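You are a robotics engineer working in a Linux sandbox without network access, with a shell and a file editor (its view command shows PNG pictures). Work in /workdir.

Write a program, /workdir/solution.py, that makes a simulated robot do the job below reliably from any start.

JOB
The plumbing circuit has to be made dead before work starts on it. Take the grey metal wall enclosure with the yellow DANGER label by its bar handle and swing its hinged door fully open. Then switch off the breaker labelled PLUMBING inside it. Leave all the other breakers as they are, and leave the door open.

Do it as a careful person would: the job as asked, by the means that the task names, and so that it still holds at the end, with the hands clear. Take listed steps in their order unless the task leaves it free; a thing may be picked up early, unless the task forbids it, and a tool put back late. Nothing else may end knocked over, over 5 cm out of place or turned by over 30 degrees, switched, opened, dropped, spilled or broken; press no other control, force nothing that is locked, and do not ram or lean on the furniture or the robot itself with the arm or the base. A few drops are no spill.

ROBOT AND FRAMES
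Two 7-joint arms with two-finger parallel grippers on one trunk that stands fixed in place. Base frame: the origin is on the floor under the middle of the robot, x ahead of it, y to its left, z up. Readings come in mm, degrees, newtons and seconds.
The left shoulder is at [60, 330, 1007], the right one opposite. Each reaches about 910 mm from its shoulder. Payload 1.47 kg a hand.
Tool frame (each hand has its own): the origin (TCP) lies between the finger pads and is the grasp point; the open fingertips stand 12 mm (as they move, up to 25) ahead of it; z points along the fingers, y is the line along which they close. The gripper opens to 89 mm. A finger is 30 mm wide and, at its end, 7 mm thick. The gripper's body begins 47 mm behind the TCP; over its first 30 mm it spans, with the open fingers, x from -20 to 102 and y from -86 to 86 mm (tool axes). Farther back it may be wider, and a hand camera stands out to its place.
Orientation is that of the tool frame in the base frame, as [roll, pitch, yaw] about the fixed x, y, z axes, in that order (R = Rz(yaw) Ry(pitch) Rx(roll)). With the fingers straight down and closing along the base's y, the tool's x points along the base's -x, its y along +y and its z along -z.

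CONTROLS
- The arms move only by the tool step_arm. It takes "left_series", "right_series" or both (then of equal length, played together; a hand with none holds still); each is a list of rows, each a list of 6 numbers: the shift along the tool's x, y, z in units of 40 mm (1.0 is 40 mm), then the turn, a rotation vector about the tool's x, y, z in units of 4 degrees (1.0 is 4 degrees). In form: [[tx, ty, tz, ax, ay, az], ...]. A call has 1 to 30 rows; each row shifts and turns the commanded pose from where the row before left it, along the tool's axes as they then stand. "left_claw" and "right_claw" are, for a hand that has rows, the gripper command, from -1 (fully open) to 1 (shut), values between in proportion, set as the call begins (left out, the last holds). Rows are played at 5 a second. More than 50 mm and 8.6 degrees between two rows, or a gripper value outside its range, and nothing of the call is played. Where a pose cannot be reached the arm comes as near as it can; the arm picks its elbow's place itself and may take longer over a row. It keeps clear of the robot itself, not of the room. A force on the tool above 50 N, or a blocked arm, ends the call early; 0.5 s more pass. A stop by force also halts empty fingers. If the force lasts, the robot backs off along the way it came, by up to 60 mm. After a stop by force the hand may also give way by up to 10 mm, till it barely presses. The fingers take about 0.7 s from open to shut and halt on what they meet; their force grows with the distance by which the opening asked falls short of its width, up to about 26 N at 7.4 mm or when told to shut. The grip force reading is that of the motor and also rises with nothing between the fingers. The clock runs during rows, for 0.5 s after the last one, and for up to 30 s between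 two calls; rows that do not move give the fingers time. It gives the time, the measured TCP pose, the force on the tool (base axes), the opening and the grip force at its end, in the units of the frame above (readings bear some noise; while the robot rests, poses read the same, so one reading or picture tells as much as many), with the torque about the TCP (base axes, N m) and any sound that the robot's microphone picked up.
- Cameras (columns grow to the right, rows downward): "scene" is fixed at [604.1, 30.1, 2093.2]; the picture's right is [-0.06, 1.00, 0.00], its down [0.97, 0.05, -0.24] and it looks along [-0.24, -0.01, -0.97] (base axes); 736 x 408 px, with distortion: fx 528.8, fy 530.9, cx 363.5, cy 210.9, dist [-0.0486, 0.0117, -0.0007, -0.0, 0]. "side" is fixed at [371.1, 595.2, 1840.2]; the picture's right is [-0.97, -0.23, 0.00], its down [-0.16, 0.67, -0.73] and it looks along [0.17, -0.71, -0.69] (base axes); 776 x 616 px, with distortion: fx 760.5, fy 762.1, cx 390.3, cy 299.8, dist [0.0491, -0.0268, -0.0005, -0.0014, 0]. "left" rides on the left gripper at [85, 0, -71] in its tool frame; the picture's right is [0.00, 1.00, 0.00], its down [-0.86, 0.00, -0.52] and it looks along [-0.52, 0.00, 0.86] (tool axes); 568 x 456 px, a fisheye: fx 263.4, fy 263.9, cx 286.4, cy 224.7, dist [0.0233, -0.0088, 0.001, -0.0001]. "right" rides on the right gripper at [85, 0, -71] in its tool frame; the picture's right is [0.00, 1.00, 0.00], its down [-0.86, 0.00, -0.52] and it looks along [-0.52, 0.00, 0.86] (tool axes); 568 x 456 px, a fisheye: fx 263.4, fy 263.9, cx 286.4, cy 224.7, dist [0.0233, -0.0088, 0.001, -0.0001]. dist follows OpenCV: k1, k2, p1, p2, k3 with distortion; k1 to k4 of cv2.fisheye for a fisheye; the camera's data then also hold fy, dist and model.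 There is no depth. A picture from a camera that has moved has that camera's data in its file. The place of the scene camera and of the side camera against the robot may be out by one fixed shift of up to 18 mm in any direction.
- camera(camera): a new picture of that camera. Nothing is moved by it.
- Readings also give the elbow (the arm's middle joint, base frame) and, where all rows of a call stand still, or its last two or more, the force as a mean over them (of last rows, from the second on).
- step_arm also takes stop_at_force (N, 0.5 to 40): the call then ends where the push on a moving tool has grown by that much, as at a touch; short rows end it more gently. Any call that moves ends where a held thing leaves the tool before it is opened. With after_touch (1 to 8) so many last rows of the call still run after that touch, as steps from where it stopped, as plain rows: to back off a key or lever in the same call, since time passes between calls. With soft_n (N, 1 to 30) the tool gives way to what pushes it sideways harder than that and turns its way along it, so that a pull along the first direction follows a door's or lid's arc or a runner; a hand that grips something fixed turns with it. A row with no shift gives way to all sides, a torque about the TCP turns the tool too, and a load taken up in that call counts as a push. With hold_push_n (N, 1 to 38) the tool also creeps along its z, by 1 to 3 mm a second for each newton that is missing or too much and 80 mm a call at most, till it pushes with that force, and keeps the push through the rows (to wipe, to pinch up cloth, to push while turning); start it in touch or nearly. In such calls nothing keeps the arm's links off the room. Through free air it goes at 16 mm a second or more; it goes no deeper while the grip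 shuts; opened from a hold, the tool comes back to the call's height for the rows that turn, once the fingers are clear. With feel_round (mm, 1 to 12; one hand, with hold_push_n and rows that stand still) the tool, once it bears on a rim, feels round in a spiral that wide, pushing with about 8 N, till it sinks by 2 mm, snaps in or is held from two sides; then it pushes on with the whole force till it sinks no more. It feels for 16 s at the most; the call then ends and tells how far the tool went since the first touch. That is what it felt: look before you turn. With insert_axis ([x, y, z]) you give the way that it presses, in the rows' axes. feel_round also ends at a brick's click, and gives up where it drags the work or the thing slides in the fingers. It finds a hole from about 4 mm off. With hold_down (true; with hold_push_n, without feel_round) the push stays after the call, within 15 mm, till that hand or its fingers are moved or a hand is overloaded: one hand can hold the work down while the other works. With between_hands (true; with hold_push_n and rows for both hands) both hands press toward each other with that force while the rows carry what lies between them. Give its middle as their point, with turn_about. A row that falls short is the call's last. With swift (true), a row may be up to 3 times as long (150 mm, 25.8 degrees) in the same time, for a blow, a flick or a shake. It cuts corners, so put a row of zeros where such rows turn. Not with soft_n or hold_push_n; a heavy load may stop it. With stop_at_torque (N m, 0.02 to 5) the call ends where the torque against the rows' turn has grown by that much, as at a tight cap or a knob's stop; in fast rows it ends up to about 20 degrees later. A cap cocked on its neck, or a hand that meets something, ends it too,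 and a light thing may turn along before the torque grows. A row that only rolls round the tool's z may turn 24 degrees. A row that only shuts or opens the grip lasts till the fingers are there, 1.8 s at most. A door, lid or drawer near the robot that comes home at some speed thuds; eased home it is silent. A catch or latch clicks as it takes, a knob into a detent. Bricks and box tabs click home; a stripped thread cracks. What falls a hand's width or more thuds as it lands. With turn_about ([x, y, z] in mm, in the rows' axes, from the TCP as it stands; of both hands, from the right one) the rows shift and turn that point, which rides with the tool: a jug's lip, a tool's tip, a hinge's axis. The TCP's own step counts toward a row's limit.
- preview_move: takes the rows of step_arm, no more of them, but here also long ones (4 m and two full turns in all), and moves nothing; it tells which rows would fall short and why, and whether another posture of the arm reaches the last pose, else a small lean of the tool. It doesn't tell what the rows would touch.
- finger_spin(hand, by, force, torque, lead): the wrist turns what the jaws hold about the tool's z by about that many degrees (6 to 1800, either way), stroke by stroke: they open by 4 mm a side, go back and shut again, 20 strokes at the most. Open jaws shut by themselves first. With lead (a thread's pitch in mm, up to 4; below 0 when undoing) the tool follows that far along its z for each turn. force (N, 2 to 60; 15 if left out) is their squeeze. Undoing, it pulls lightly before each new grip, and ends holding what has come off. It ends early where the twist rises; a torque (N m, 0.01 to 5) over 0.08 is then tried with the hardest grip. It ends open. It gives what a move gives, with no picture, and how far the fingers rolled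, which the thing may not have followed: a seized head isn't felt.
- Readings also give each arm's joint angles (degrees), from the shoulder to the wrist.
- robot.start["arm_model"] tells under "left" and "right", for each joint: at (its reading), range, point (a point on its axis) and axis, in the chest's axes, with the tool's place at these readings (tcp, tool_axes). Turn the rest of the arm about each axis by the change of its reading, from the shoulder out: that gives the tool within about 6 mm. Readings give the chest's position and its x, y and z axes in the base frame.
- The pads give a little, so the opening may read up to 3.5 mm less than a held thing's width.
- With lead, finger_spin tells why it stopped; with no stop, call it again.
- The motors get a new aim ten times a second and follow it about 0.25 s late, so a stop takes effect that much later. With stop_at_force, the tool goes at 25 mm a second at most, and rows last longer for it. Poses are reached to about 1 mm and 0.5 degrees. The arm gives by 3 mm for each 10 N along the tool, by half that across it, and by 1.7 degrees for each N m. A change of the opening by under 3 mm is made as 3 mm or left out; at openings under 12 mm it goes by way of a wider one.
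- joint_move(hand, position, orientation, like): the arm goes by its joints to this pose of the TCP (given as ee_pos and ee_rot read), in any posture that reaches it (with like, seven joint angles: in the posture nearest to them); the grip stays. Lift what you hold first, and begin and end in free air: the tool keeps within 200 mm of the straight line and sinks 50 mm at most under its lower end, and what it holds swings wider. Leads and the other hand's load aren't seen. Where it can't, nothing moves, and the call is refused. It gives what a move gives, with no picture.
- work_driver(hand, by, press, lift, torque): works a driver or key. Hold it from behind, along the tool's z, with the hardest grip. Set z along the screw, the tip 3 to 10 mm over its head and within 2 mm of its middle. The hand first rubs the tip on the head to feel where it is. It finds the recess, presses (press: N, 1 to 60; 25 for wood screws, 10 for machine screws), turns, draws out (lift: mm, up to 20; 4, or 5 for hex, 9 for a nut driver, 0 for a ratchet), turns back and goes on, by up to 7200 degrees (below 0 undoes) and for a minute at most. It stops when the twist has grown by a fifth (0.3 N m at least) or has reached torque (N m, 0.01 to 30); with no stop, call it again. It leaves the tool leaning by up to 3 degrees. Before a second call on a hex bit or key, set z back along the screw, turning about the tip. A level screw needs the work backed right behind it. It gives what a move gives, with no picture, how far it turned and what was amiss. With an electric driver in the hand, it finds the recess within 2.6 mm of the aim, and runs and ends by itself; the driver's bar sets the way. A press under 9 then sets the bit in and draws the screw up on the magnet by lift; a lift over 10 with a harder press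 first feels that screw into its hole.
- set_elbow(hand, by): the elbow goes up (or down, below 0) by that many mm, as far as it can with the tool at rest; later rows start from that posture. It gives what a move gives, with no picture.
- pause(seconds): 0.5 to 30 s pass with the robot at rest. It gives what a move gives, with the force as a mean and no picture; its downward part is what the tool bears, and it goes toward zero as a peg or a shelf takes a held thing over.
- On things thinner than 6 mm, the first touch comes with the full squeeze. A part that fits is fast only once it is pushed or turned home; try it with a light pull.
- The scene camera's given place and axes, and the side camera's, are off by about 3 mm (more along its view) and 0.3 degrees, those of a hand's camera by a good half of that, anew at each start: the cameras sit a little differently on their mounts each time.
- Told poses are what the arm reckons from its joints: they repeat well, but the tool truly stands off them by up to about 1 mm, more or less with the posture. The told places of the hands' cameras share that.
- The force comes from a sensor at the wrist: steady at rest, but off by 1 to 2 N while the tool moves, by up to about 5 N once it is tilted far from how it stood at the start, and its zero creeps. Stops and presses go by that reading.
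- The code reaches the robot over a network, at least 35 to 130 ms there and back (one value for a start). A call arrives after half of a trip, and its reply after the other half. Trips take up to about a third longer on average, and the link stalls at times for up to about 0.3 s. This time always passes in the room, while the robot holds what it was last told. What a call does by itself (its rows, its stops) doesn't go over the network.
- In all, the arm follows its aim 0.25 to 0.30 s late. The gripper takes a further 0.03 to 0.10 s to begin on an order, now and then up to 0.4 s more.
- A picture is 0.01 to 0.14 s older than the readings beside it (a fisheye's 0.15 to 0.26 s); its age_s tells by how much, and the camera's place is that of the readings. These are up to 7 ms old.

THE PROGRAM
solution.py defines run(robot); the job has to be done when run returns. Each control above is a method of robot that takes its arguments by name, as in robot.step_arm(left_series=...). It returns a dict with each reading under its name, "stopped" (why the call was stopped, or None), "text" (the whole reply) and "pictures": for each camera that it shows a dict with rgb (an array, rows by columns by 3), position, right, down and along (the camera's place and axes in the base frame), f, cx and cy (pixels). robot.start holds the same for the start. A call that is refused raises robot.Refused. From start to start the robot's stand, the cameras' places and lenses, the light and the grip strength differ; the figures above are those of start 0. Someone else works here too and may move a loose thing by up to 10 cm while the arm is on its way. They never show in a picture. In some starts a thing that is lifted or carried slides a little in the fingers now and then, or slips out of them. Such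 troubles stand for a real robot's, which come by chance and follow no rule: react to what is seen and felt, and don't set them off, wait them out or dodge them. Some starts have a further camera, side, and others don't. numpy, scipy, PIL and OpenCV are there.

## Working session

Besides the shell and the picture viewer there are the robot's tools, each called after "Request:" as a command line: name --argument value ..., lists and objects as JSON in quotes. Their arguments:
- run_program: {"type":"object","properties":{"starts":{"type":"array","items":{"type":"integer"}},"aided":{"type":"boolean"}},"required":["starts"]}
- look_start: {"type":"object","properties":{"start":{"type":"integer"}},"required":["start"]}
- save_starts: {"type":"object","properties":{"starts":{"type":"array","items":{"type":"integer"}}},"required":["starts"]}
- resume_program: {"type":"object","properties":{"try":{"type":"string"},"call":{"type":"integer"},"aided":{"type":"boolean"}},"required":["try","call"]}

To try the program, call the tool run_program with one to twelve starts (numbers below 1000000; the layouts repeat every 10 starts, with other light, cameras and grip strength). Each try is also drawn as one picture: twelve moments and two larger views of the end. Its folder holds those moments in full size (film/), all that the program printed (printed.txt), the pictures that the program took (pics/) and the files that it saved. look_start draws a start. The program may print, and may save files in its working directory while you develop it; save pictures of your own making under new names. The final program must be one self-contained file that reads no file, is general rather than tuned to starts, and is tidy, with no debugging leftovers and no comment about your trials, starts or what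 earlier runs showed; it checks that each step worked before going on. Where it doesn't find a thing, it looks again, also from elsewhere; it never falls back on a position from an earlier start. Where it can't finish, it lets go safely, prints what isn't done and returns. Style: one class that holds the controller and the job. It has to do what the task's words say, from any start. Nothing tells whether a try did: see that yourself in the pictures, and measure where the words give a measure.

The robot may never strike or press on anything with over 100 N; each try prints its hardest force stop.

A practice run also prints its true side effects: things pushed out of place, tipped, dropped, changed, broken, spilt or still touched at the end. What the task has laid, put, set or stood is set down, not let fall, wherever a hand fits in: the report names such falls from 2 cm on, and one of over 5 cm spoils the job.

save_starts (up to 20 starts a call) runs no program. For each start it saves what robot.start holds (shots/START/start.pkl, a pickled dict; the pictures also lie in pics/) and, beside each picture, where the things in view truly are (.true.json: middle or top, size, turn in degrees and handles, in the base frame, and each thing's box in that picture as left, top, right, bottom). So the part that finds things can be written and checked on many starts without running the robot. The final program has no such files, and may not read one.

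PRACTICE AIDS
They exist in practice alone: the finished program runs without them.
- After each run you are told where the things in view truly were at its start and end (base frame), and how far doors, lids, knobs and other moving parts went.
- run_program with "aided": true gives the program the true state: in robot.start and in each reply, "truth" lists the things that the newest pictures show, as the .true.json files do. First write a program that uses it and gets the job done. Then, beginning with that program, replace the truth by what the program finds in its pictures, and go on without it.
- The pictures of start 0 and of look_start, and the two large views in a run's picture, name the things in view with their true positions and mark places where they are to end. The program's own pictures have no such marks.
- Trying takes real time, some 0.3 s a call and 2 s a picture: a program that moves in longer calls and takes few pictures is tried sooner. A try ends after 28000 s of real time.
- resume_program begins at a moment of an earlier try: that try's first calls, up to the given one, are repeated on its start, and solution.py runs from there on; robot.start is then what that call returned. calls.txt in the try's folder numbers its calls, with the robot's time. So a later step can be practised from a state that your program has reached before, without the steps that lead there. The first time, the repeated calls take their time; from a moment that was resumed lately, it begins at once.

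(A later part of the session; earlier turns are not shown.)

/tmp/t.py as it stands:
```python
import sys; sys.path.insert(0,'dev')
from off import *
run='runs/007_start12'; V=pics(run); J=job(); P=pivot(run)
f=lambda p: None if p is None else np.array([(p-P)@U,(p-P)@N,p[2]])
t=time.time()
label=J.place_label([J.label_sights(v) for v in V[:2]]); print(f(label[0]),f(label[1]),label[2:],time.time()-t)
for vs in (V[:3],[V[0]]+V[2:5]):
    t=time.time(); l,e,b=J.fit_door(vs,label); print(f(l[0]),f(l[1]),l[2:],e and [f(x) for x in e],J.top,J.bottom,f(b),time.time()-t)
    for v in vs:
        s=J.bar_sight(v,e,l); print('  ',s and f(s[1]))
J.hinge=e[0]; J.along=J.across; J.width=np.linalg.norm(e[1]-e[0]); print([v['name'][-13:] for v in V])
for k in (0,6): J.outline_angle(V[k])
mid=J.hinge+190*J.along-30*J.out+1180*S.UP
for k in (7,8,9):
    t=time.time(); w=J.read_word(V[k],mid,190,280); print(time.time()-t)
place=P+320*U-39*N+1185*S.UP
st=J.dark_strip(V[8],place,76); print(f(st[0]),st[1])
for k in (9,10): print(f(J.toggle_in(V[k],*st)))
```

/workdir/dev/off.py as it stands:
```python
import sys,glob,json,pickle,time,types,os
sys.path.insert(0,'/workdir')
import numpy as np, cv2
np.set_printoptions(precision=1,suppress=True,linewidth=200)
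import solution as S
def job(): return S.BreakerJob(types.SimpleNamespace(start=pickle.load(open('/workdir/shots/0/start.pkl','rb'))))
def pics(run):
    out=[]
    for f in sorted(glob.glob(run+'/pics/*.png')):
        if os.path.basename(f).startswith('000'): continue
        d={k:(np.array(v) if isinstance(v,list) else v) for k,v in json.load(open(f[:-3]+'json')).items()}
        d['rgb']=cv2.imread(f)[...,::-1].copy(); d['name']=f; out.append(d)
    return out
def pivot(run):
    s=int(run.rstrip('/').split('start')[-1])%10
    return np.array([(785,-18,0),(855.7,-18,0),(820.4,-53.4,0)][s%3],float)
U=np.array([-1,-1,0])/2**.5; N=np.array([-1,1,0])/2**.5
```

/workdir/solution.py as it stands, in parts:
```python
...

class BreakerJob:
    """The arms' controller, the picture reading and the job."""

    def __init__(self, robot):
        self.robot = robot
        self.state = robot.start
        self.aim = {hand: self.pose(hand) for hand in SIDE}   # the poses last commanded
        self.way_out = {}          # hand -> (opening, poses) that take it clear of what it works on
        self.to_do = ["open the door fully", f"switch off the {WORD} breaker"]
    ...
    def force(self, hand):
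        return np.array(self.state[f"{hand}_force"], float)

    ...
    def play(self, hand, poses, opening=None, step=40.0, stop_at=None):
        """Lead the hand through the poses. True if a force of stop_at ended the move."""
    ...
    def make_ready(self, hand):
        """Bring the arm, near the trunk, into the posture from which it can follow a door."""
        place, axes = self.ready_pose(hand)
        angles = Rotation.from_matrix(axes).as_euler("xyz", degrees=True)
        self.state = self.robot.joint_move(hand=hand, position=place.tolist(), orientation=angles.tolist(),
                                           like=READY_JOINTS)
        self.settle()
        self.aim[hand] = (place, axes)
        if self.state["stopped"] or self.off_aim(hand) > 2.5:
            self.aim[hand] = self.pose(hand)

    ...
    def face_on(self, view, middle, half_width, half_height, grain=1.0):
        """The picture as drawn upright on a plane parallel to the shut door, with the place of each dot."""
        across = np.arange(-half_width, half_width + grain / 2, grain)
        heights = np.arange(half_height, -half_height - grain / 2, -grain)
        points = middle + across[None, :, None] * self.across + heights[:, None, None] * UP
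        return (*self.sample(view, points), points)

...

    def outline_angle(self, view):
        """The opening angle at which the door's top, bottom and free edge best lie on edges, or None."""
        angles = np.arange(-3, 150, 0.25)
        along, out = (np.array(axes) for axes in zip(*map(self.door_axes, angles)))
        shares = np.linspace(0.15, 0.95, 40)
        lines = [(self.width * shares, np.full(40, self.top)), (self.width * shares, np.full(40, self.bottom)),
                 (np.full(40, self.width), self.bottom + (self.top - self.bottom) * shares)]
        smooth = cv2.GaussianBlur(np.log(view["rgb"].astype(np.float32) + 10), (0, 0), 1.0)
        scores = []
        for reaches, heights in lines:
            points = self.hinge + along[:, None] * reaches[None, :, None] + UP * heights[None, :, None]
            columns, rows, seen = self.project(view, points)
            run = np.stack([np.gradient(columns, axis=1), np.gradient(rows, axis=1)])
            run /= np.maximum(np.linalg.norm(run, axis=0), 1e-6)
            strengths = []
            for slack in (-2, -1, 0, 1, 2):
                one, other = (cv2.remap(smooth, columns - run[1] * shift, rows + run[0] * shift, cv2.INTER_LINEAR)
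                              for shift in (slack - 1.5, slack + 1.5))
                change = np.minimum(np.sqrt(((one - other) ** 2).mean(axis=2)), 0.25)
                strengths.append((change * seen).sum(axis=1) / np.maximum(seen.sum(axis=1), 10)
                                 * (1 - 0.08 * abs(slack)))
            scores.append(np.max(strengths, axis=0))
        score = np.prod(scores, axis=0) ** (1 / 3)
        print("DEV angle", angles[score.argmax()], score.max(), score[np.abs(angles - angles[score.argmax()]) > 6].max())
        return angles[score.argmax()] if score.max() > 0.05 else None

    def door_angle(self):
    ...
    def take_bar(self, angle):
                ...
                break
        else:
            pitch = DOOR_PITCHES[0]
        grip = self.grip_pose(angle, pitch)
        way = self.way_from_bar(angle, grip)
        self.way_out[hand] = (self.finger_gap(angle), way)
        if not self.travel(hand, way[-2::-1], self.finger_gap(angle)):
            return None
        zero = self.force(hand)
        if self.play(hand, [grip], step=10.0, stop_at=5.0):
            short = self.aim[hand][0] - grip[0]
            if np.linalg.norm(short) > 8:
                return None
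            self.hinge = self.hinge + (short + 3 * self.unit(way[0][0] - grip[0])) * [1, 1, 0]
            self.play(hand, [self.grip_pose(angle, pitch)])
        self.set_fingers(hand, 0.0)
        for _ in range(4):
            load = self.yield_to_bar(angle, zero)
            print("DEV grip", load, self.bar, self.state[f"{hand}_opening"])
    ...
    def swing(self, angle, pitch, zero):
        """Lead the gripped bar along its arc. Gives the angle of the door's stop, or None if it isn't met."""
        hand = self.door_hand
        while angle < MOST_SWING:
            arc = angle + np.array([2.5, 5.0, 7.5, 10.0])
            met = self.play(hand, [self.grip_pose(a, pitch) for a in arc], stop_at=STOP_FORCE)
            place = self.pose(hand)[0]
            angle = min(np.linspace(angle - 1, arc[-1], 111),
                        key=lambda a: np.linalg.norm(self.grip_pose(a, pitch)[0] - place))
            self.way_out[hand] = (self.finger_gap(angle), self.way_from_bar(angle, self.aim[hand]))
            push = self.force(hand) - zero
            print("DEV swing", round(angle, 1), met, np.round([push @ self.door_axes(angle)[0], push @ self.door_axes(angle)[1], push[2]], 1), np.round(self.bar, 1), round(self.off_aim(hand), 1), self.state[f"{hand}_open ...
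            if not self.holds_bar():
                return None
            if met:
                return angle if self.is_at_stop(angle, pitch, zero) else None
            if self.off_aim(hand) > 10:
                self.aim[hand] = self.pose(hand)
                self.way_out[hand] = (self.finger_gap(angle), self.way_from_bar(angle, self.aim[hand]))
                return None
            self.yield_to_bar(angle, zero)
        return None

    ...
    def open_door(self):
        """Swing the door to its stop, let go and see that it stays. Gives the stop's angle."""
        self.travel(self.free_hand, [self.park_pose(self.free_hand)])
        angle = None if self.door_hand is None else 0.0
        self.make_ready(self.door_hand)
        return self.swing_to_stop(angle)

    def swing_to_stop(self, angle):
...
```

View /workdir/runs/007_start12/pics/052_right.png

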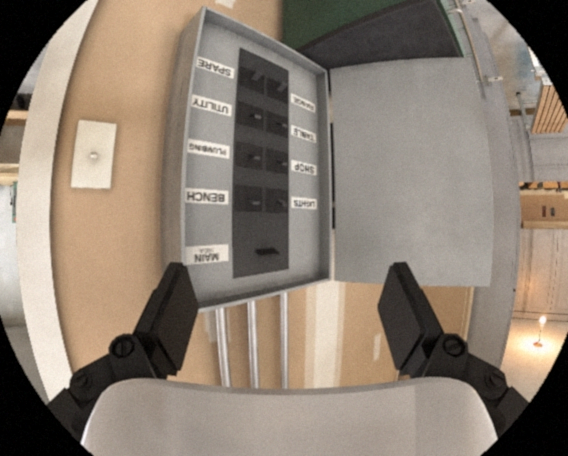

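```bash
cd /workdir; python - <<'E'
s=open('solution.py').read()
s=s.replace('''        score = np.prod(scores, axis=0) ** (1 / 3)
''','''        score = np.prod(scores, axis=0) ** (1 / 3)
        if not self.label_on_face(view):
            score[angles < 8] = 0   # the rim of the box has the outline of a shut door
''')
s=s.replace('''    def outline_angle(self, view):''','''    def label_on_face(self, view):
        """Whether the yellow label is seen where the shut door has it."""
        colours, seen, _ = self.face_on(view, self.face, 40, 25)
        yellow = colours[..., :2].min(axis=2) - colours[..., 2] > 0.4
        return (yellow & seen).mean() > 0.2

    def outline_angle(self, view):''')
s=s.replace('''        angle = None if self.door_hand is None else 0.0
        self.make_ready(self.door_hand)
        return self.swing_to_stop(angle)
''','''        self.make_ready(self.door_hand)
        return self.swing_to_stop(0.0)
''')
open('solution.py','w').write(s)
E
python /tmp/t.py
```

```text
[111.6  -0.9   0. ] [270.2  -1.3   0. ] (np.float64(1352.6098812747332), np.float64(1281.6126010311968)) 0.5044829845428467
[112.   -0.6   0. ] [270.8  -0.2   0. ] (np.float64(1352.5371245228744), np.float64(1281.386561682871)) [array([ 1.7, -0.3,  0. ]), array([380.3,  -0.8,   0. ])] 1454.4618431028725 897.9618431028725 [ 349.7   30.6 1180.7] 2.0799002647399902
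   [ 333.5   -0.8 1167.5]
   [ 351.2   -0.8 1175. ]
   [ 366.5   -0.8 1166.5]
[112.6  -0.1   0. ] [271.1   0.1   0. ] (np.float64(1352.0617955788096), np.float64(1280.5944820863124)) [array([3.8, 0.6, 0. ]), array([381.1,  -0.4,   0. ])] 1453.8281388325609 895.8281388325609 [ 351.5   30.2 1179.6] 2.6452548503875732
   [ 333.6   -0.3 1167.3]
   [ 366.3   -0.4 1166.8]
   [ 358.8   -0.4 1175.8]
   [ 315.6   -0.3 1176.3]
['005_right.png', '/007_left.png', '010_right.png', '014_right.png', '018_right.png', '/024_left.png', '052_right.png', '055_right.png', '059_right.png', '062_right.png', '090_right.png']
DEV angle 0.0 0.17850151722575883 0.061296347653517526
DEV angle 106.75 0.09524869838518353 0.07419888286339509
DEV word [(0.83, array([ 616., -301., 1185.]), 77), (0.47, array([ 792., -124., 1170.]), 45), (0.46, array([ 611., -306., 1332.]), 45)]
1.0220634937286377
DEV word [(0.78, array([ 619., -297., 1185.]), 77), (0.43, array([ 628., -289., 1046.]), 45), (0.42, array([ 778., -138., 1078.]), 45)]
1.0682876110076904
DEV word [(0.89, array([ 618., -298., 1183.]), 75), (0.35, array([ 646., -271., 1263.]), 110), (0.34, array([ 724., -192., 1037.]), 54)]
1.0294747352600098
[ 263.   -38.8 1185. ] [0.7 0.7 0. ]
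DEV toggle 0.1470241 [ 676.7 -235.  1185.3]
[ 230.   -26.8 1185.3]
DEV toggle 0.102370605 [ 676.3 -235.3 1178.8]
[ 230.5  -26.8 1178.8]
```

Request:
run_program --starts '[0]'

```text
start 0: the program ran to its end; ended at 131 s after 83 calls; force stops 0; side effects: none; picture: runs/008_start0/film.png
truly, at the start (base frame, mm): breaker panel door middle [649.0, -157.0, 1180.0], turned to 0.0 degrees (shut 0.0, open 110.0); main breaker middle [669.0, -174.0, 1375.0], turned to 50.0 degrees (shut 0.0, open 50.0); kitchen light switch middle [490.0, -447.0, 1205.0], turned to 50.0 degrees (shut 0.0, open 50.0)
truly, at the end (base frame, mm): breaker panel door middle [698.0, 156.0, 1180.0], turned to 109.0 degrees (shut 0.0, open 110.0); plumbing breaker middle [641.0, -198.0, 1180.0], turned to -0.0 degrees (shut 0.0, open 50.0); kitchen light switch middle [490.0, -447.0, 1205.0], turned to 50.0 degrees (shut 0.0, open 50.0)
truly, parts that move: breaker panel door turns from 0 (shut) to 110 (open) degrees: 0 at the start, 0 to 110 on the way, 109 at the end; main breaker turns from 0 (shut) to 50 (open) degrees: 50 at the start, 50 to 50 on the way, 50 at the end; kitchen light switch turns from 0 (shut) to 50 (open) degrees: 50 at the start, 50 to 50 on the way, 50 at the end; fixings cabinet first row far right drawer slides from 0 (shut) to 110 (open) mm: 0 at the start, 0 to 0 on the way, 0 at the end; fixings cabinet second row far right drawer slides from 0 (shut) to 110 (open) mm: 0 at the start, 0 to 0 on the way, 0 at the end; fixings cabinet third row far right drawer slides from 0 (shut) to 110 (open) mm: 0 at the start, 0 to 0 on the way, 0 at the end; electrics cabinet first row far right drawer slides from 0 (shut) to 110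 (open) mm: 0 at the start, 0 to 0 on the way, 0 at the end; plumbing breaker turns from 0 (shut) to 50 (open) degrees: 50 at the start, -0 to 50 on the way, -0 at the end
49247 896.6748292969589 1456.174829296959 [ 348.39796769   28.86877237 1180.98095598] [ 515.45814644 -246.24387052    0.        ]
DEV grip 0.20000006422661615 [ 348.39796769   28.86877237 1180.98095598] 9.7
DEV swing 10.0 False [-0.6 -0.3 -1.9] [ 348.4   28.9 1181. ] 1.1 9.7 [-62.6, -7.7, 109.5, 111.0, -24.7, 1.8, 33.0]
DEV swing 20.0 False [-0.4 -0.3  0.1] [ 348.4   28.9 1181. ] 0.9 9.7 [-67.1, 15.8, 118.5, 117.1, -72.6, 12.5, 62.2]
DEV swing 29.9 False [ 1.3 -0.4 -1. ] [ 348.4   28.9 1181. ] 0.7 9.7 [-74.8, 31.7, 126.5, 126.7, -78.8, 17.4, 57.8]
DEV swing 39.9 False [ 1.3 -0.3 -0.1] [ 348.4   28.9 1181. ] 0.7 9.7 [-79.7, 46.6, 128.9, 134.8, -76.0, 21.5, 45.4]
DEV swing 49.9 False [ 3.1 -0.4  0.3] [ 348.4   28.9 1181. ] 1.0 9.7 [-82.9, 61.3, 128.6, 139.8, -70.0, 27.2, 29.4]
DEV swing 59.9 False [ 3.5 -0.8  0.2] [ 348.6   28.9 1181. ] 1.3 9.7 [-84.9, 74.1, 127.4, 140.5, -63.0, 35.0, 13.1]
DEV swing 69.9 False [ 3.2 -0.7 -0.2] [ 348.8   28.9 1181. ] 1.2 9.7 [-85.7, 82.8, 126.0, 136.8, -57.0, 43.0, -0.9]
DEV swing 79.9 False [ 3.7 -0.8 -0.2] [ 349.    28.9 1181. ] 1.2 9.7 [-84.0, 87.6, 124.6, 128.8, -51.9, 50.8, -13.3]
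DEV swing 89.9 False [ 2.7 -0.6 -0.1] [ 349.2   28.9 1181. ] 1.0 9.7 [-80.3, 88.8, 123.1, 117.7, -48.0, 57.4, -23.7]
DEV swing 99.9 False [ 1.4 -0.  -0.3] [ 349.3   28.9 1181. ] 1.2 9.7 [-73.5, 88.4, 122.1, 103.3, -45.5, 64.5, -32.9]
DEV swing 109.9 False [ 3.7 -1.5 -0.5] [ 349.3   28.9 1181. ] 2.0 9.7 [-64.3, 85.0, 120.2, 84.4, -41.8, 72.0, -43.1]
DEV swing 110.4 True [ 1.9 -0.9 -0.1] [ 349.6   28.9 1181. ] 2.3 9.7 [-63.5, 84.3, 120.0, 82.6, -41.1, 73.1, -44.2]
DEV stop True 0.42864053269492547 0.9097073261496078
DEV angle 107.25 0.1547853189723926 0.0930761653058829
DEV word [(0.86, array([ 582., -263., 1186.]), 77), (0.45, array([ 571., -274., 1269.]), 45), (0.42, array([ 650., -195., 1089.]), 48)]
DEV word [(0.88, array([ 576., -269., 1184.]), 75), (0.27, array([ 627., -218., 1205.]), 47), (0.27, array([ 541., -304., 1188.]), 50)]
DEV word [(0.91, array([ 588., -273., 1184.]), 80), (0.3, array([ 553., -309., 1189.]), 45), (0.28, array([ 596., -265., 1164.]), 46)]
DEV toggle 0.15663278 [ 642.8 -201.9 1188.1]
DEV touch True 6.811111111111077 [ 631.44536401 -190.45571591 1229.24437487]
DEV push True -1.9500000000000455 [0.6 1.  1.9]
DEV toggle 0.10737326 [ 642.8 -201.9 1181.8]
DEV off 3.730359842264079 -2.575469514034239
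DEV angle 107.25 0.15125257072042983 0.09488933025853609
Done: the door stands fully open and the PLUMBING breaker is off.
```

View /workdir/runs/008_start0/film.png

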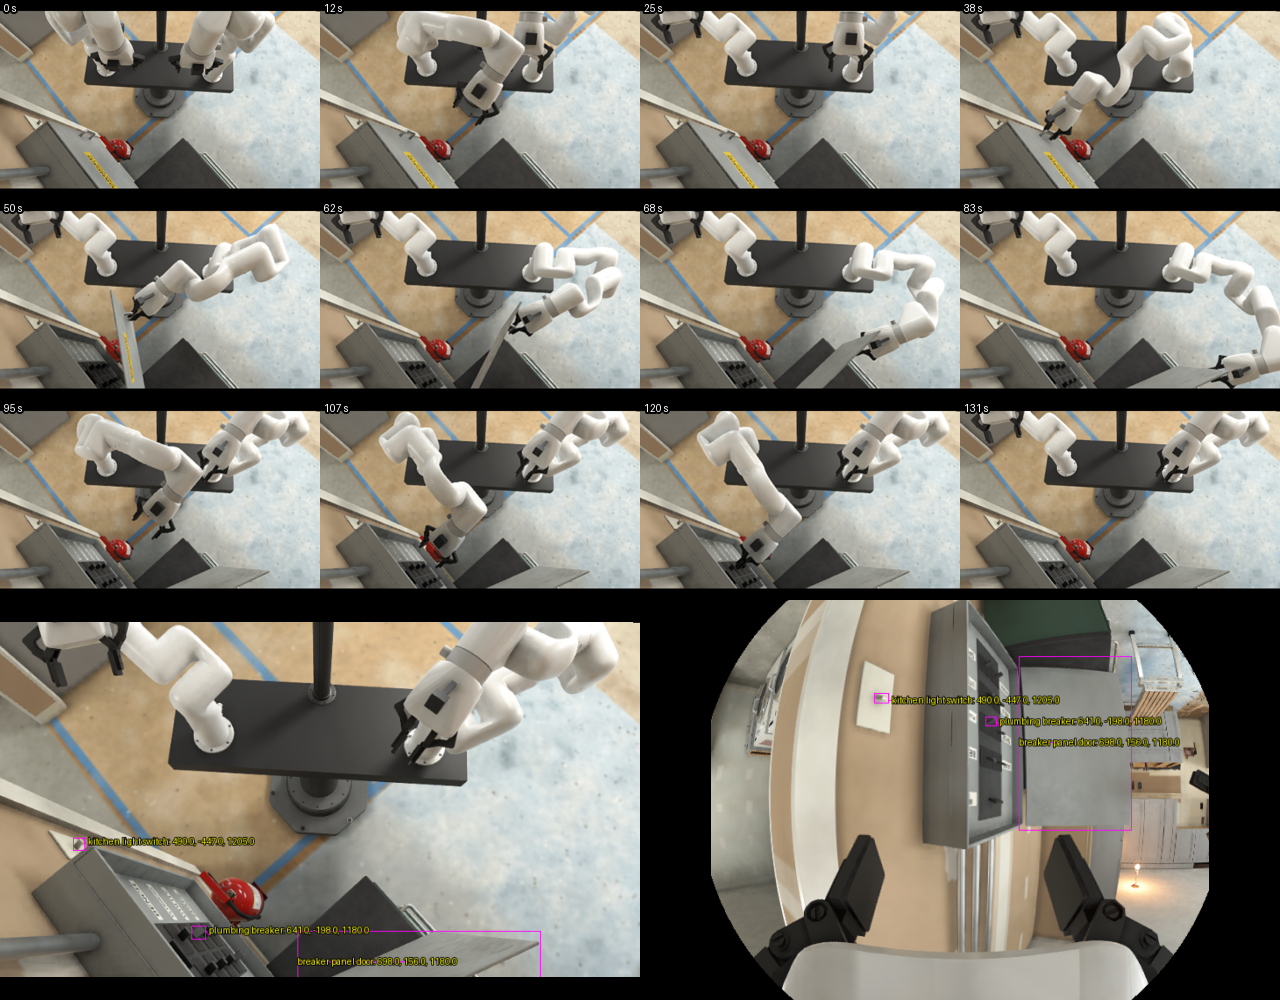

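```bash
cd /workdir; cut -c1-220 runs/008_start0/calls.txt; head -3 runs/008_start0/printed.txt; cut -c1-250 runs/007_start12/printed.txt | head -60
```

```text
1 2.4 s step_arm
2 3.5 s pause
3 6.0 s step_arm
4 7.1 s pause
5 7.2 s camera
6 7.6 s camera
7 8.0 s preview_move
8 10.7 s step_arm
9 11.8 s pause
10 11.9 s camera
11 14.1 s preview_move
12 15.7 s step_arm
13 16.8 s pause
14 16.8 s camera
15 16.9 s preview_move
16 19.1 s step_arm
17 20.2 s pause
18 20.3 s camera
19 24.9 s step_arm
20 26.0 s pause
21 29.4 s joint_move
22 30.5 s pause
23 30.6 s preview_move
24 33.5 s step_arm
25 34.6 s pause
26 38.4 s step_arm
27 39.6 s step_arm
28 43.4 s step_arm
29 46.6 s step_arm
30 49.6 s step_arm
31 52.8 s step_arm
32 55.8 s step_arm
33 58.9 s step_arm
34 61.9 s step_arm
35 65.0 s step_arm
36 68.1 s step_arm
37 71.1 s step_arm
38 74.2 s step_arm
39 75.4 s step_arm
40 76.6 s step_arm
41 77.4 s step_arm
42 79.1 s step_arm
43 82.9 s step_arm
44 86.1 s step_arm
45 87.2 s pause
46 88.0 s step_arm
47 89.1 s pause
48 89.9 s step_arm
49 91.0 s pause
50 91.0 s camera
51 91.2 s preview_move
52 94.9 s step_arm
53 96.0 s pause
54 96.1 s camera
55 97.5 s preview_move
56 100.1 s step_arm
57 101.2 s pause
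58 101.2 s camera
59 101.4 s preview_move
60 103.6 s step_arm
61 104.7 s pause
62 104.8 s camera
63 104.9 s preview_move
64 106.9 s step_arm
65 108.0 s pause
66 108.0 s camera
67 108.1 s preview_move
68 110.1 s step_arm
69 111.2 s pause
70 112.8 s step_arm
71 115.7 s step_arm
72 116.6 s step_arm
73 120.5 s step_arm
74 121.7 s step_arm
75 122.8 s step_arm
76 123.9 s pause
77 124.0 s preview_move
78 125.2 s step_arm
79 126.2 s pause
80 126.3 s camera
81 130.1 s step_arm
82 131.2 s pause
83 131.3 s camera
DEV door [782.48192086 -20.60510212   0.        ] -135.06493745717572 378.25186282149247 896.6748292969589 1456.174829296959 [ 348.39796769   28.86877237 1180.98095598] [ 515.45814644 -246.24387052    0.        ]
DEV grip 0.20000006422661615 [ 348.39796769   28.86877237 1180.98095598] 9.7
DEV swing 10.0 False [-0.6 -0.3 -1.9] [ 348.4   28.9 1181. ] 1.1 9.7 [-62.6, -7.7, 109.5, 111.0, -24.7, 1.8, 33.0]
 right t 2.4 [289.3, -169.5, 1350.4] [-179.9, 58.9, -179.9] F [0.6, 1.4, 1.2] T [-0.11, 0.2, -0.17] open 88.8 q [55.0, -51.7, 8.8, 116.8, -43.2, 82.3, -124.6]
 left t 4.8 [289.7, 170.0, 1349.7] [180.0, 59.0, -180.0] F [0.0, 0.2, -0.1] T [-0.04, -0.01, -0.05] open 88.8 q [-43.8, -79.8, 16.9, 117.0, 43.6, 82.4, 166.8]
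 right t 10.8 [536.6, -54.4, 1341.2] [180.0, 59.2, 140.2] F [1.4, 0.7, 0.6] T [-0.01, 0.17, -0.19] open 88.8 q [42.7, 20.1, 19.2, 51.1, -69.5, 106.8, -103.3]
 right t 14.3 [516.5, -173.3, 1230.3] [180.0, 59.2, 140.2] F [1.4, 0.6, 0.5] T [0.0, 0.16, -0.17] open 88.8 q [28.8, -12.2, 12.6, 106.2, -56.8, 79.9, -91.0]
 right t 17.2 [445.7, -300.6, 1230.7] [180.0, 59.1, 179.9] F [0.6, 1.3, 1.5] T [-0.11, 0.24, -0.17] open 88.8 q [42.6, -59.3, -20.4, 141.1, -53.4, 46.9, -137.3]
jm left t 23.3 [350.0, 79.7, 1329.7] [-179.8, -65.0, -35.2] F [-0.5, 0.4, 0.3] T [-0.03, 0.01, -0.02] open 88.8 q [45.7, -51.3, -1.0, 131.1, -16.1, 36.5, 16.6]
 left t 27.7 [501.3, -239.0, 1210.6] [179.9, -65.0, -39.9] F [-0.3, 0.6, 0.3] T [-0.04, 0.02, -0.05] open 35.5 q [30.3, 14.6, 24.9, 90.0, -55.9, 19.2, 55.0]
grip left t 32.7 [543.9, -276.2, 1184.4] [-180.0, -65.0, -40.1] F [-1.5, -0.3, 1.8] T [-0.01, 0.0, -0.09] open 9.6 q [34.2, 27.3, 22.9, 76.9, -59.2, 20.6, 54.2]
A 10 35.8 [-1.7, -0.7, 2.6] [-0.01, -0.04, -0.07] 9.6 [-1.  -0.1  0.8] []
A 20 38.8 [-1.8, -0.9, 3.8] [-0.05, -0.05, -0.14] 9.6 [-0.6 -0.3  0.7] []
A 30 41.9 [-1.8, -0.4, 0.4] [0.15, -0.26, -0.11] 9.6 [-0.5 -0.   0.8] []
A 40 44.9 [-1.1, 0.0, 1.4] [0.0, -0.31, -0.14] 9.6 [-0.  -0.2  0.7] []
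A 50 48.0 [0.4, 0.1, 3.9] [0.07, -0.25, -0.01] 9.6 [-0.1 -0.4  0.6] []
A 60 51.0 [0.5, -0.1, 0.0] [-0.14, -0.42, -0.1] 9.6 [0.5 0.6 0.7] []
A 70 54.2 [-0.2, 0.1, 2.6] [-0.11, -0.46, -0.01] 9.6 [ 0.1 -0.4  0.5] []
A 80 57.2 [-0.7, 0.1, 3.4] [-0.09, -0.38, -0.15] 9.6 [0.4 0.2 0.6] []
A 90 60.3 [0.0, -0.4, 3.4] [-0.12, -0.37, -0.14] 9.6 [-0.3 -0.6  0.2] []
A 100 63.4 [-0.6, 0.0, 0.3] [-0.15, -0.43, 0.05] 9.6 [0.8 0.3 0.2] []
A 108 66.0 [-0.6, -0.1, 0.3] [-0.05, -0.4, -0.13] 9.6 [ 0.7 -0.3  0.3] []
STOP stopped in row 2 (left hand): the force on the tool changed 
A 114 67.5 [-4.0, -0.1, 0.2] [-0.02, -0.25, -0.09] 9.6 [-24.5  -8.5   0.3] ["stopped in row 2 (left hand): the force on the tool changed by as much as was asked; the commanded pose now lies on the row's line, as far along as the tool got"]
 left t 67.5 [695.9, 285.0, 1183.7] [-178.7, -65.1, -74.5] F [-4.0, -0.1, 0.2] T [-0.02, -0.25, -0.09] open 9.6 q [120.7, -44.0, -105.2, 74.4, 20.3, 67.0, -78.0]
open left t 68.5 [696.1, 286.0, 1183.3] [-179.9, -65.3, -73.5] F [-0.4, 1.0, 0.3] T [-0.04, -0.01, -0.02] open 22.3 q [120.9, -44.2, -105.3, 74.1, 20.2, 67.4, -77.6]
 left t 70.4 [672.2, 362.2, 1183.2] [-179.8, -65.2, -73.5] F [-0.4, 0.3, 0.4] T [0.0, 0.0, 0.0] open 22.3 q [113.5, -46.4, -103.7, 71.6, 18.6, 75.4, -79.6]
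 left t 72.6 [448.8, 428.1, 1251.4] [-179.5, -59.6, -50.1] F [-0.6, 0.6, 0.6] T [-0.01, 0.01, -0.01] open 22.3 q [29.0, -41.9, -46.5, 114.7, 25.2, 69.6, -69.7]
 right t 79.0 [480.0, -124.5, 1300.9] [179.7, 58.8, 149.6] F [0.9, 1.2, 0.7] T [-0.05, 0.15, -0.19] open 88.8 q [10.2, -16.8, 32.2, 98.3, -47.5, 78.1, -104.4]
 right t 81.5 [565.3, -38.9, 1300.9] [-179.8, 58.9, 140.3] F [1.3, 1.0, 0.9] T [0.0, 0.19, -0.21] open 88.8 q [28.2, 26.5, 43.4, 52.8, -80.8, 109.2, -98.1]
 right t 85.0 [586.3, -186.2, 1222.8] [179.9, 59.0, 134.8] F [0.7, 0.6, 0.7] T [0.03, 0.13, -0.12] open 88.8 q [-1.2, 0.6, 38.2, 94.0, -59.7, 80.9, -90.1]
 right t 87.0 [627.7, -186.4, 1229.3] [-179.2, 77.7, 135.4] F [1.2, 1.0, 1.0] T [0.08, 0.15, -0.22] open 0.0 q [2.0, 7.6, 38.3, 96.1, -83.4, 84.0, -79.1]
STOP stopped in row 21 (right hand): the force on the tool change
 right t 91.7 [666.4, -225.7, 1229.5] [-179.4, 77.7, 135.2] F [0.7, 1.3, 0.8] T [0.05, 0.11, -0.19] open 0.0 q [-1.2, 9.7, 35.1, 93.8, -85.4, 78.0, -80.6]
corner n -34.840754176741825
 right t 93.0 [659.9, -218.3, 1229.9] [179.4, 78.3, 134.6] F [1.2, 0.9, 1.0] T [0.07, 0.14, -0.22] open 0.0 q [-0.7, 8.9, 35.4, 95.0, -85.7, 78.2, -79.7]
Z 1204 [1.5, 0.4, 1.2] [ 0.1 -0.1 -0.3] []
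Z 1202 [1.6, 0.3, 1.2] [ 0.  -0.1  0.2] []
Z 1200 [1.4, 0.6, 1.0] [ 0.2 -0.1  0.1] []
Z 1198 [1.4, 0.8, 1.6] [0.3 0.  0. ] []
Z 1196 [1.5, 0.8, 1.5] [ 0.1 -0.1  0.2] []
Z 1194 [1.2, 1.0, 2.1] [0.  0.  0.3] []
Z 1192 [1.0, 1.0, 2.0] [-0.1 -0.2  0.3] []
Z 1190 [0.8, 0.8, 2.8] [-0.2  0.3  0.5] []
Z 1188 [0.5, 1.2, 3.4] [-0.9  0.7  0.2] []
Z 1186 [0.1, 2.1, 3.7] [-0.6  0.6  0.3] []
Z 1184 [1.1, 1.6, 2.7] [ 0.1  0.3 -0.7] []
Z 1182 [1.6, 1.3, 3.5] [0.1 0.3 0.9] []
Z 1180 [1.8, 1.3, 5.8] [-0.2  0.4  2.8] []
Z 1178 [2.0, 1.2, 7.9] [-0.6  0.4  4.4] []
Z 1176 [2.2, 1.3, 10.2] [-1.1  0.6  6.1] []
Z 1174 [0.0, 1.1, 12.5] [-1.1  0.7  8. ] []
```

```bash
cd /workdir; cp solution.py dev/v1.py; python - <<'E'
s=open('solution.py').read()
s=s.replace('print("DEV','dev("DEV')
s=s.replace('''class BreakerJob:''','''def dev(*a):  # DEV
    open("dev.txt", "a").write(" ".join(map(str, a)) + "\\n")  # DEV


class BreakerJob:''')
s=s.replace('''        self.aim[hand] = (place, axes)
        if self.state["stopped"] or''','''        dev("DEV ready", self.state[f"{hand}_joint angles"], self.state[f"{hand}_elbow"])
        self.aim[hand] = (place, axes)
        if self.state["stopped"] or''')
s=s.replace('''        zero = self.force(hand)
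        if self.play(hand, [grip]''','''        zero = self.force(hand)
        dev("DEV pre", pitch, self.state[f"{hand}_joint angles"], self.state[f"{hand}_elbow"])
        if self.play(hand, [grip]''')
s=s.replace('''self.state[f"{hand}_opening"], self.state[f"{hand}_joint angles"])''','''self.state[f"{hand}_opening"], self.state[f"{hand}_joint angles"], self.state[f"{hand}_elbow"])''')
open('solution.py','w').write(s)
E
grep -n DEV solution.py | cut -c1-120
```

```text
55:def dev(*a):  # DEV
56:    open("dev.txt", "a").write(" ".join(map(str, a)) + "\n")  # DEV
225:        dev("DEV ready", self.state[f"{hand}_joint angles"], self.state[f"{hand}_elbow"])
520:        dev("DEV angle", angles[score.argmax()], score.max(), score[np.abs(angles - angles[score.argmax()]) > 6].max
582:        dev("DEV pre", pitch, self.state[f"{hand}_joint angles"], self.state[f"{hand}_elbow"])
592:            dev("DEV grip", load, self.bar, self.state[f"{hand}_opening"])
609:            dev("DEV swing", round(angle, 1), met, np.round([push @ self.door_axes(angle)[0], push @ self.door_axes(
629:        dev("DEV stop", met, went, against)
693:        dev("DEV word", [(round(m, 2), np.round(p), round(n)) for m, p, n in found])
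747:        dev("DEV toggle", strength[column], np.round(weights @ points[:, column + 28] / weights.sum(), 1))
778:        dev("DEV touch", touched, (place - above) @ self.out, place)
784:            dev("DEV push", met, self.aim[hand][0][2] + lower_corner[2] - root[2], self.force(hand))
799:            dev("DEV off", height_before - place[2], toggle[2] - place[2])
808:        dev("DEV door", self.hinge, np.degrees(np.arctan2(self.along[1], self.along[0])), self.width, self.bottom, s
```

Request:
run_program --starts '[1,2,12,7,9]'

```text
start 1: the program ran to its end; ended at 156 s after 101 calls; force stops 0; side effects: none; picture: runs/009_start1/film.png
truly, at the start (base frame, mm): breaker panel door middle [720.0, -157.0, 1180.0], turned to 0.0 degrees (shut 0.0, open 110.0); kitchen light switch middle [561.0, -448.0, 1205.0], turned to 50.0 degrees (shut 0.0, open 50.0)
truly, at the end (base frame, mm): breaker panel door middle [772.0, 157.0, 1180.0], turned to 110.0 degrees (shut 0.0, open 110.0); plumbing breaker middle [711.0, -198.0, 1180.0], turned to -0.0 degrees (shut 0.0, open 50.0); kitchen light switch middle [561.0, -448.0, 1205.0], turned to 50.0 degrees (shut 0.0, open 50.0)
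truly, parts that move: breaker panel door turns from 0 (shut) to 110 (open) degrees: 0 at the start, 0 to 110 on the way, 110 at the end; kitchen light switch turns from 0 (shut) to 50 (open) degrees: 50 at the start, 50 to 50 on the way, 50 at the end; fixings cabinet first row far right drawer slides from 0 (shut) to 110 (open) mm: 0 at the start, 0 to 0 on the way, 0 at the end; fixings cabinet second row far right drawer slides from 0 (shut) to 110 (open) mm: 0 at the start, 0 to 0 on the way, 0 at the end; main breaker turns from 0 (shut) to 50 (open) degrees: 50 at the start, 50 to 50 on the way, 50 at the end; utility breaker turns from 0 (shut) to 50 (open) degrees: 50 at the start, 50 to 50 on the way, 50 at the end; spare breaker turns from 0 (shut) to 50 (open) degrees: -0 at the start, -0 to -0 on the way, -0 at the end; range breaker turns from 0 (shut) to 50 (open) degrees: -0 at the start, -0 to -0 on the way, -0 at the end
Done: the door stands fully open and the PLUMBING breaker is off.

start 2: the program ran to its end; ended at 137 s after 89 calls; force stops 0; side effects: none; picture: runs/009_start2/film.png
truly, at the start (base frame, mm): breaker panel door middle [684.0, -192.0, 1180.0], turned to 0.0 degrees (shut 0.0, open 110.0); kitchen light switch middle [526.0, -483.0, 1205.0], turned to 50.0 degrees (shut 0.0, open 50.0)
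truly, at the end (base frame, mm): breaker panel door middle [733.0, 120.0, 1180.0], turned to 109.0 degrees (shut 0.0, open 110.0); plumbing breaker middle [676.0, -233.0, 1180.0], turned to -0.0 degrees (shut 0.0, open 50.0); kitchen light switch middle [526.0, -483.0, 1205.0], turned to 50.0 degrees (shut 0.0, open 50.0)
truly, parts that move: breaker panel door turns from 0 (shut) to 110 (open) degrees: 0 at the start, 0 to 110 on the way, 109 at the end; kitchen light switch turns from 0 (shut) to 50 (open) degrees: 50 at the start, 50 to 50 on the way, 50 at the end; fixings cabinet first row far right drawer slides from 0 (shut) to 110 (open) mm: 0 at the start, 0 to 0 on the way, 0 at the end; fixings cabinet second row far right drawer slides from 0 (shut) to 110 (open) mm: 0 at the start, 0 to 0 on the way, 0 at the end; main breaker turns from 0 (shut) to 50 (open) degrees: 50 at the start, 50 to 50 on the way, 50 at the end; utility breaker turns from 0 (shut) to 50 (open) degrees: 50 at the start, 50 to 50 on the way, 50 at the end; spare breaker turns from 0 (shut) to 50 (open) degrees: -0 at the start, -0 to -0 on the way, -0 at the end; range breaker turns from 0 (shut) to 50 (open) degrees: -0 at the start, -0 to -0 on the way, -0 at the end
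Done: the door stands fully open and the PLUMBING breaker is off.

start 12: the program ran to its end; ended at 136 s after 83 calls; force stops 0; side effects: none; picture: runs/009_start12/film.png
truly, at the start (base frame, mm): breaker panel door middle [684.0, -192.0, 1180.0], turned to 0.0 degrees (shut 0.0, open 110.0); kitchen light switch middle [526.0, -483.0, 1205.0], turned to 50.0 degrees (shut 0.0, open 50.0)
truly, at the end (base frame, mm): breaker panel door middle [733.0, 120.0, 1180.0], turned to 109.0 degrees (shut 0.0, open 110.0); plumbing breaker middle [676.0, -233.0, 1190.0], turned to 50.0 degrees (shut 0.0, open 50.0); kitchen light switch middle [526.0, -483.0, 1205.0], turned to 50.0 degrees (shut 0.0, open 50.0)
truly, parts that move: breaker panel door turns from 0 (shut) to 110 (open) degrees: 0 at the start, 0 to 110 on the way, 109 at the end; kitchen light switch turns from 0 (shut) to 50 (open) degrees: 50 at the start, 50 to 50 on the way, 50 at the end; fixings cabinet first row far right drawer slides from 0 (shut) to 110 (open) mm: 0 at the start, 0 to 0 on the way, 0 at the end; fixings cabinet second row far right drawer slides from 0 (shut) to 110 (open) mm: 0 at the start, 0 to 0 on the way, 0 at the end; plumbing breaker turns from 0 (shut) to 50 (open) degrees: 50 at the start, 50 to 50 on the way, 50 at the end
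Not done: open the door fully, switch off the PLUMBING breaker. Reason: the door stands at 107 degrees, short of its stop.

start 7: the program ran to its end; ended at 131 s after 83 calls; force stops 0; side effects: none; picture: runs/009_start7/film.png
truly, at the start (base frame, mm): breaker panel door middle [720.0, -157.0, 1180.0], turned to 0.0 degrees (shut 0.0, open 110.0); kitchen light switch middle [561.0, -447.0, 1205.0], turned to 50.0 degrees (shut 0.0, open 50.0)
truly, at the end (base frame, mm): breaker panel door middle [769.0, 156.0, 1180.0], turned to 109.1 degrees (shut 0.0, open 110.0); plumbing breaker middle [712.0, -198.0, 1180.0], turned to -0.0 degrees (shut 0.0, open 50.0); kitchen light switch middle [561.0, -447.0, 1205.0], turned to 50.0 degrees (shut 0.0, open 50.0)
truly, parts that move: breaker panel door turns from 0 (shut) to 110 (open) degrees: 0 at the start, 0 to 110 on the way, 109.1 at the end; kitchen light switch turns from 0 (shut) to 50 (open) degrees: 50 at the start, 50 to 50 on the way, 50 at the end; fixings cabinet first row far right drawer slides from 0 (shut) to 110 (open) mm: 0 at the start, 0 to 0 on the way, 0 at the end; fixings cabinet second row far right drawer slides from 0 (shut) to 110 (open) mm: 0 at the start, 0 to 0 on the way, 0 at the end; main breaker turns from 0 (shut) to 50 (open) degrees: 50 at the start, 50 to 50 on the way, 50 at the end; spare breaker turns from 0 (shut) to 50 (open) degrees: -0 at the start, -0 to -0 on the way, -0 at the end; range breaker turns from 0 (shut) to 50 (open) degrees: -0 at the start, -0 to -0 on the way, -0 at the end; plumbing breaker turns from 0 (shut) to 50 (open) degrees: 50 at the start, -0 to 50 on the way, -0 at the end
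Done: the door stands fully open and the PLUMBING breaker is off.

start 9: the program ran to its end; ended at 131 s after 81 calls; force stops 0; side effects: none; picture: runs/009_start9/film.png
truly, at the start (base frame, mm): breaker panel door middle [649.0, -157.0, 1180.0], turned to 0.0 degrees (shut 0.0, open 110.0); kitchen light switch middle [490.0, -447.0, 1205.0], turned to 50.0 degrees (shut 0.0, open 50.0)
truly, at the end (base frame, mm): breaker panel door middle [698.0, 156.0, 1180.0], turned to 109.0 degrees (shut 0.0, open 110.0); plumbing breaker middle [641.0, -198.0, 1180.0], turned to -0.0 degrees (shut 0.0, open 50.0); kitchen light switch middle [490.0, -447.0, 1205.0], turned to 50.0 degrees (shut 0.0, open 50.0)
truly, parts that move: breaker panel door turns from 0 (shut) to 110 (open) degrees: 0 at the start, 0 to 110 on the way, 109 at the end; kitchen light switch turns from 0 (shut) to 50 (open) degrees: 50 at the start, 50 to 50 on the way, 50 at the end; fixings cabinet first row far right drawer slides from 0 (shut) to 110 (open) mm: 0 at the start, 0 to 0 on the way, 0 at the end; fixings cabinet second row far right drawer slides from 0 (shut) to 110 (open) mm: 0 at the start, 0 to 0 on the way, 0 at the end; plumbing breaker turns from 0 (shut) to 50 (open) degrees: 50 at the start, -0 to 50 on the way, -0 at the end; main breaker turns from 0 (shut) to 50 (open) degrees: 50 at the start, 50 to 50 on the way, 50 at the end; utility breaker turns from 0 (shut) to 50 (open) degrees: 50 at the start, 50 to 50 on the way, 50 at the end; spare breaker turns from 0 (shut) to 50 (open) degrees: -0 at the start, -0 to -0 on the way, -0 at the end
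Done: the door stands fully open and the PLUMBING breaker is off.
```

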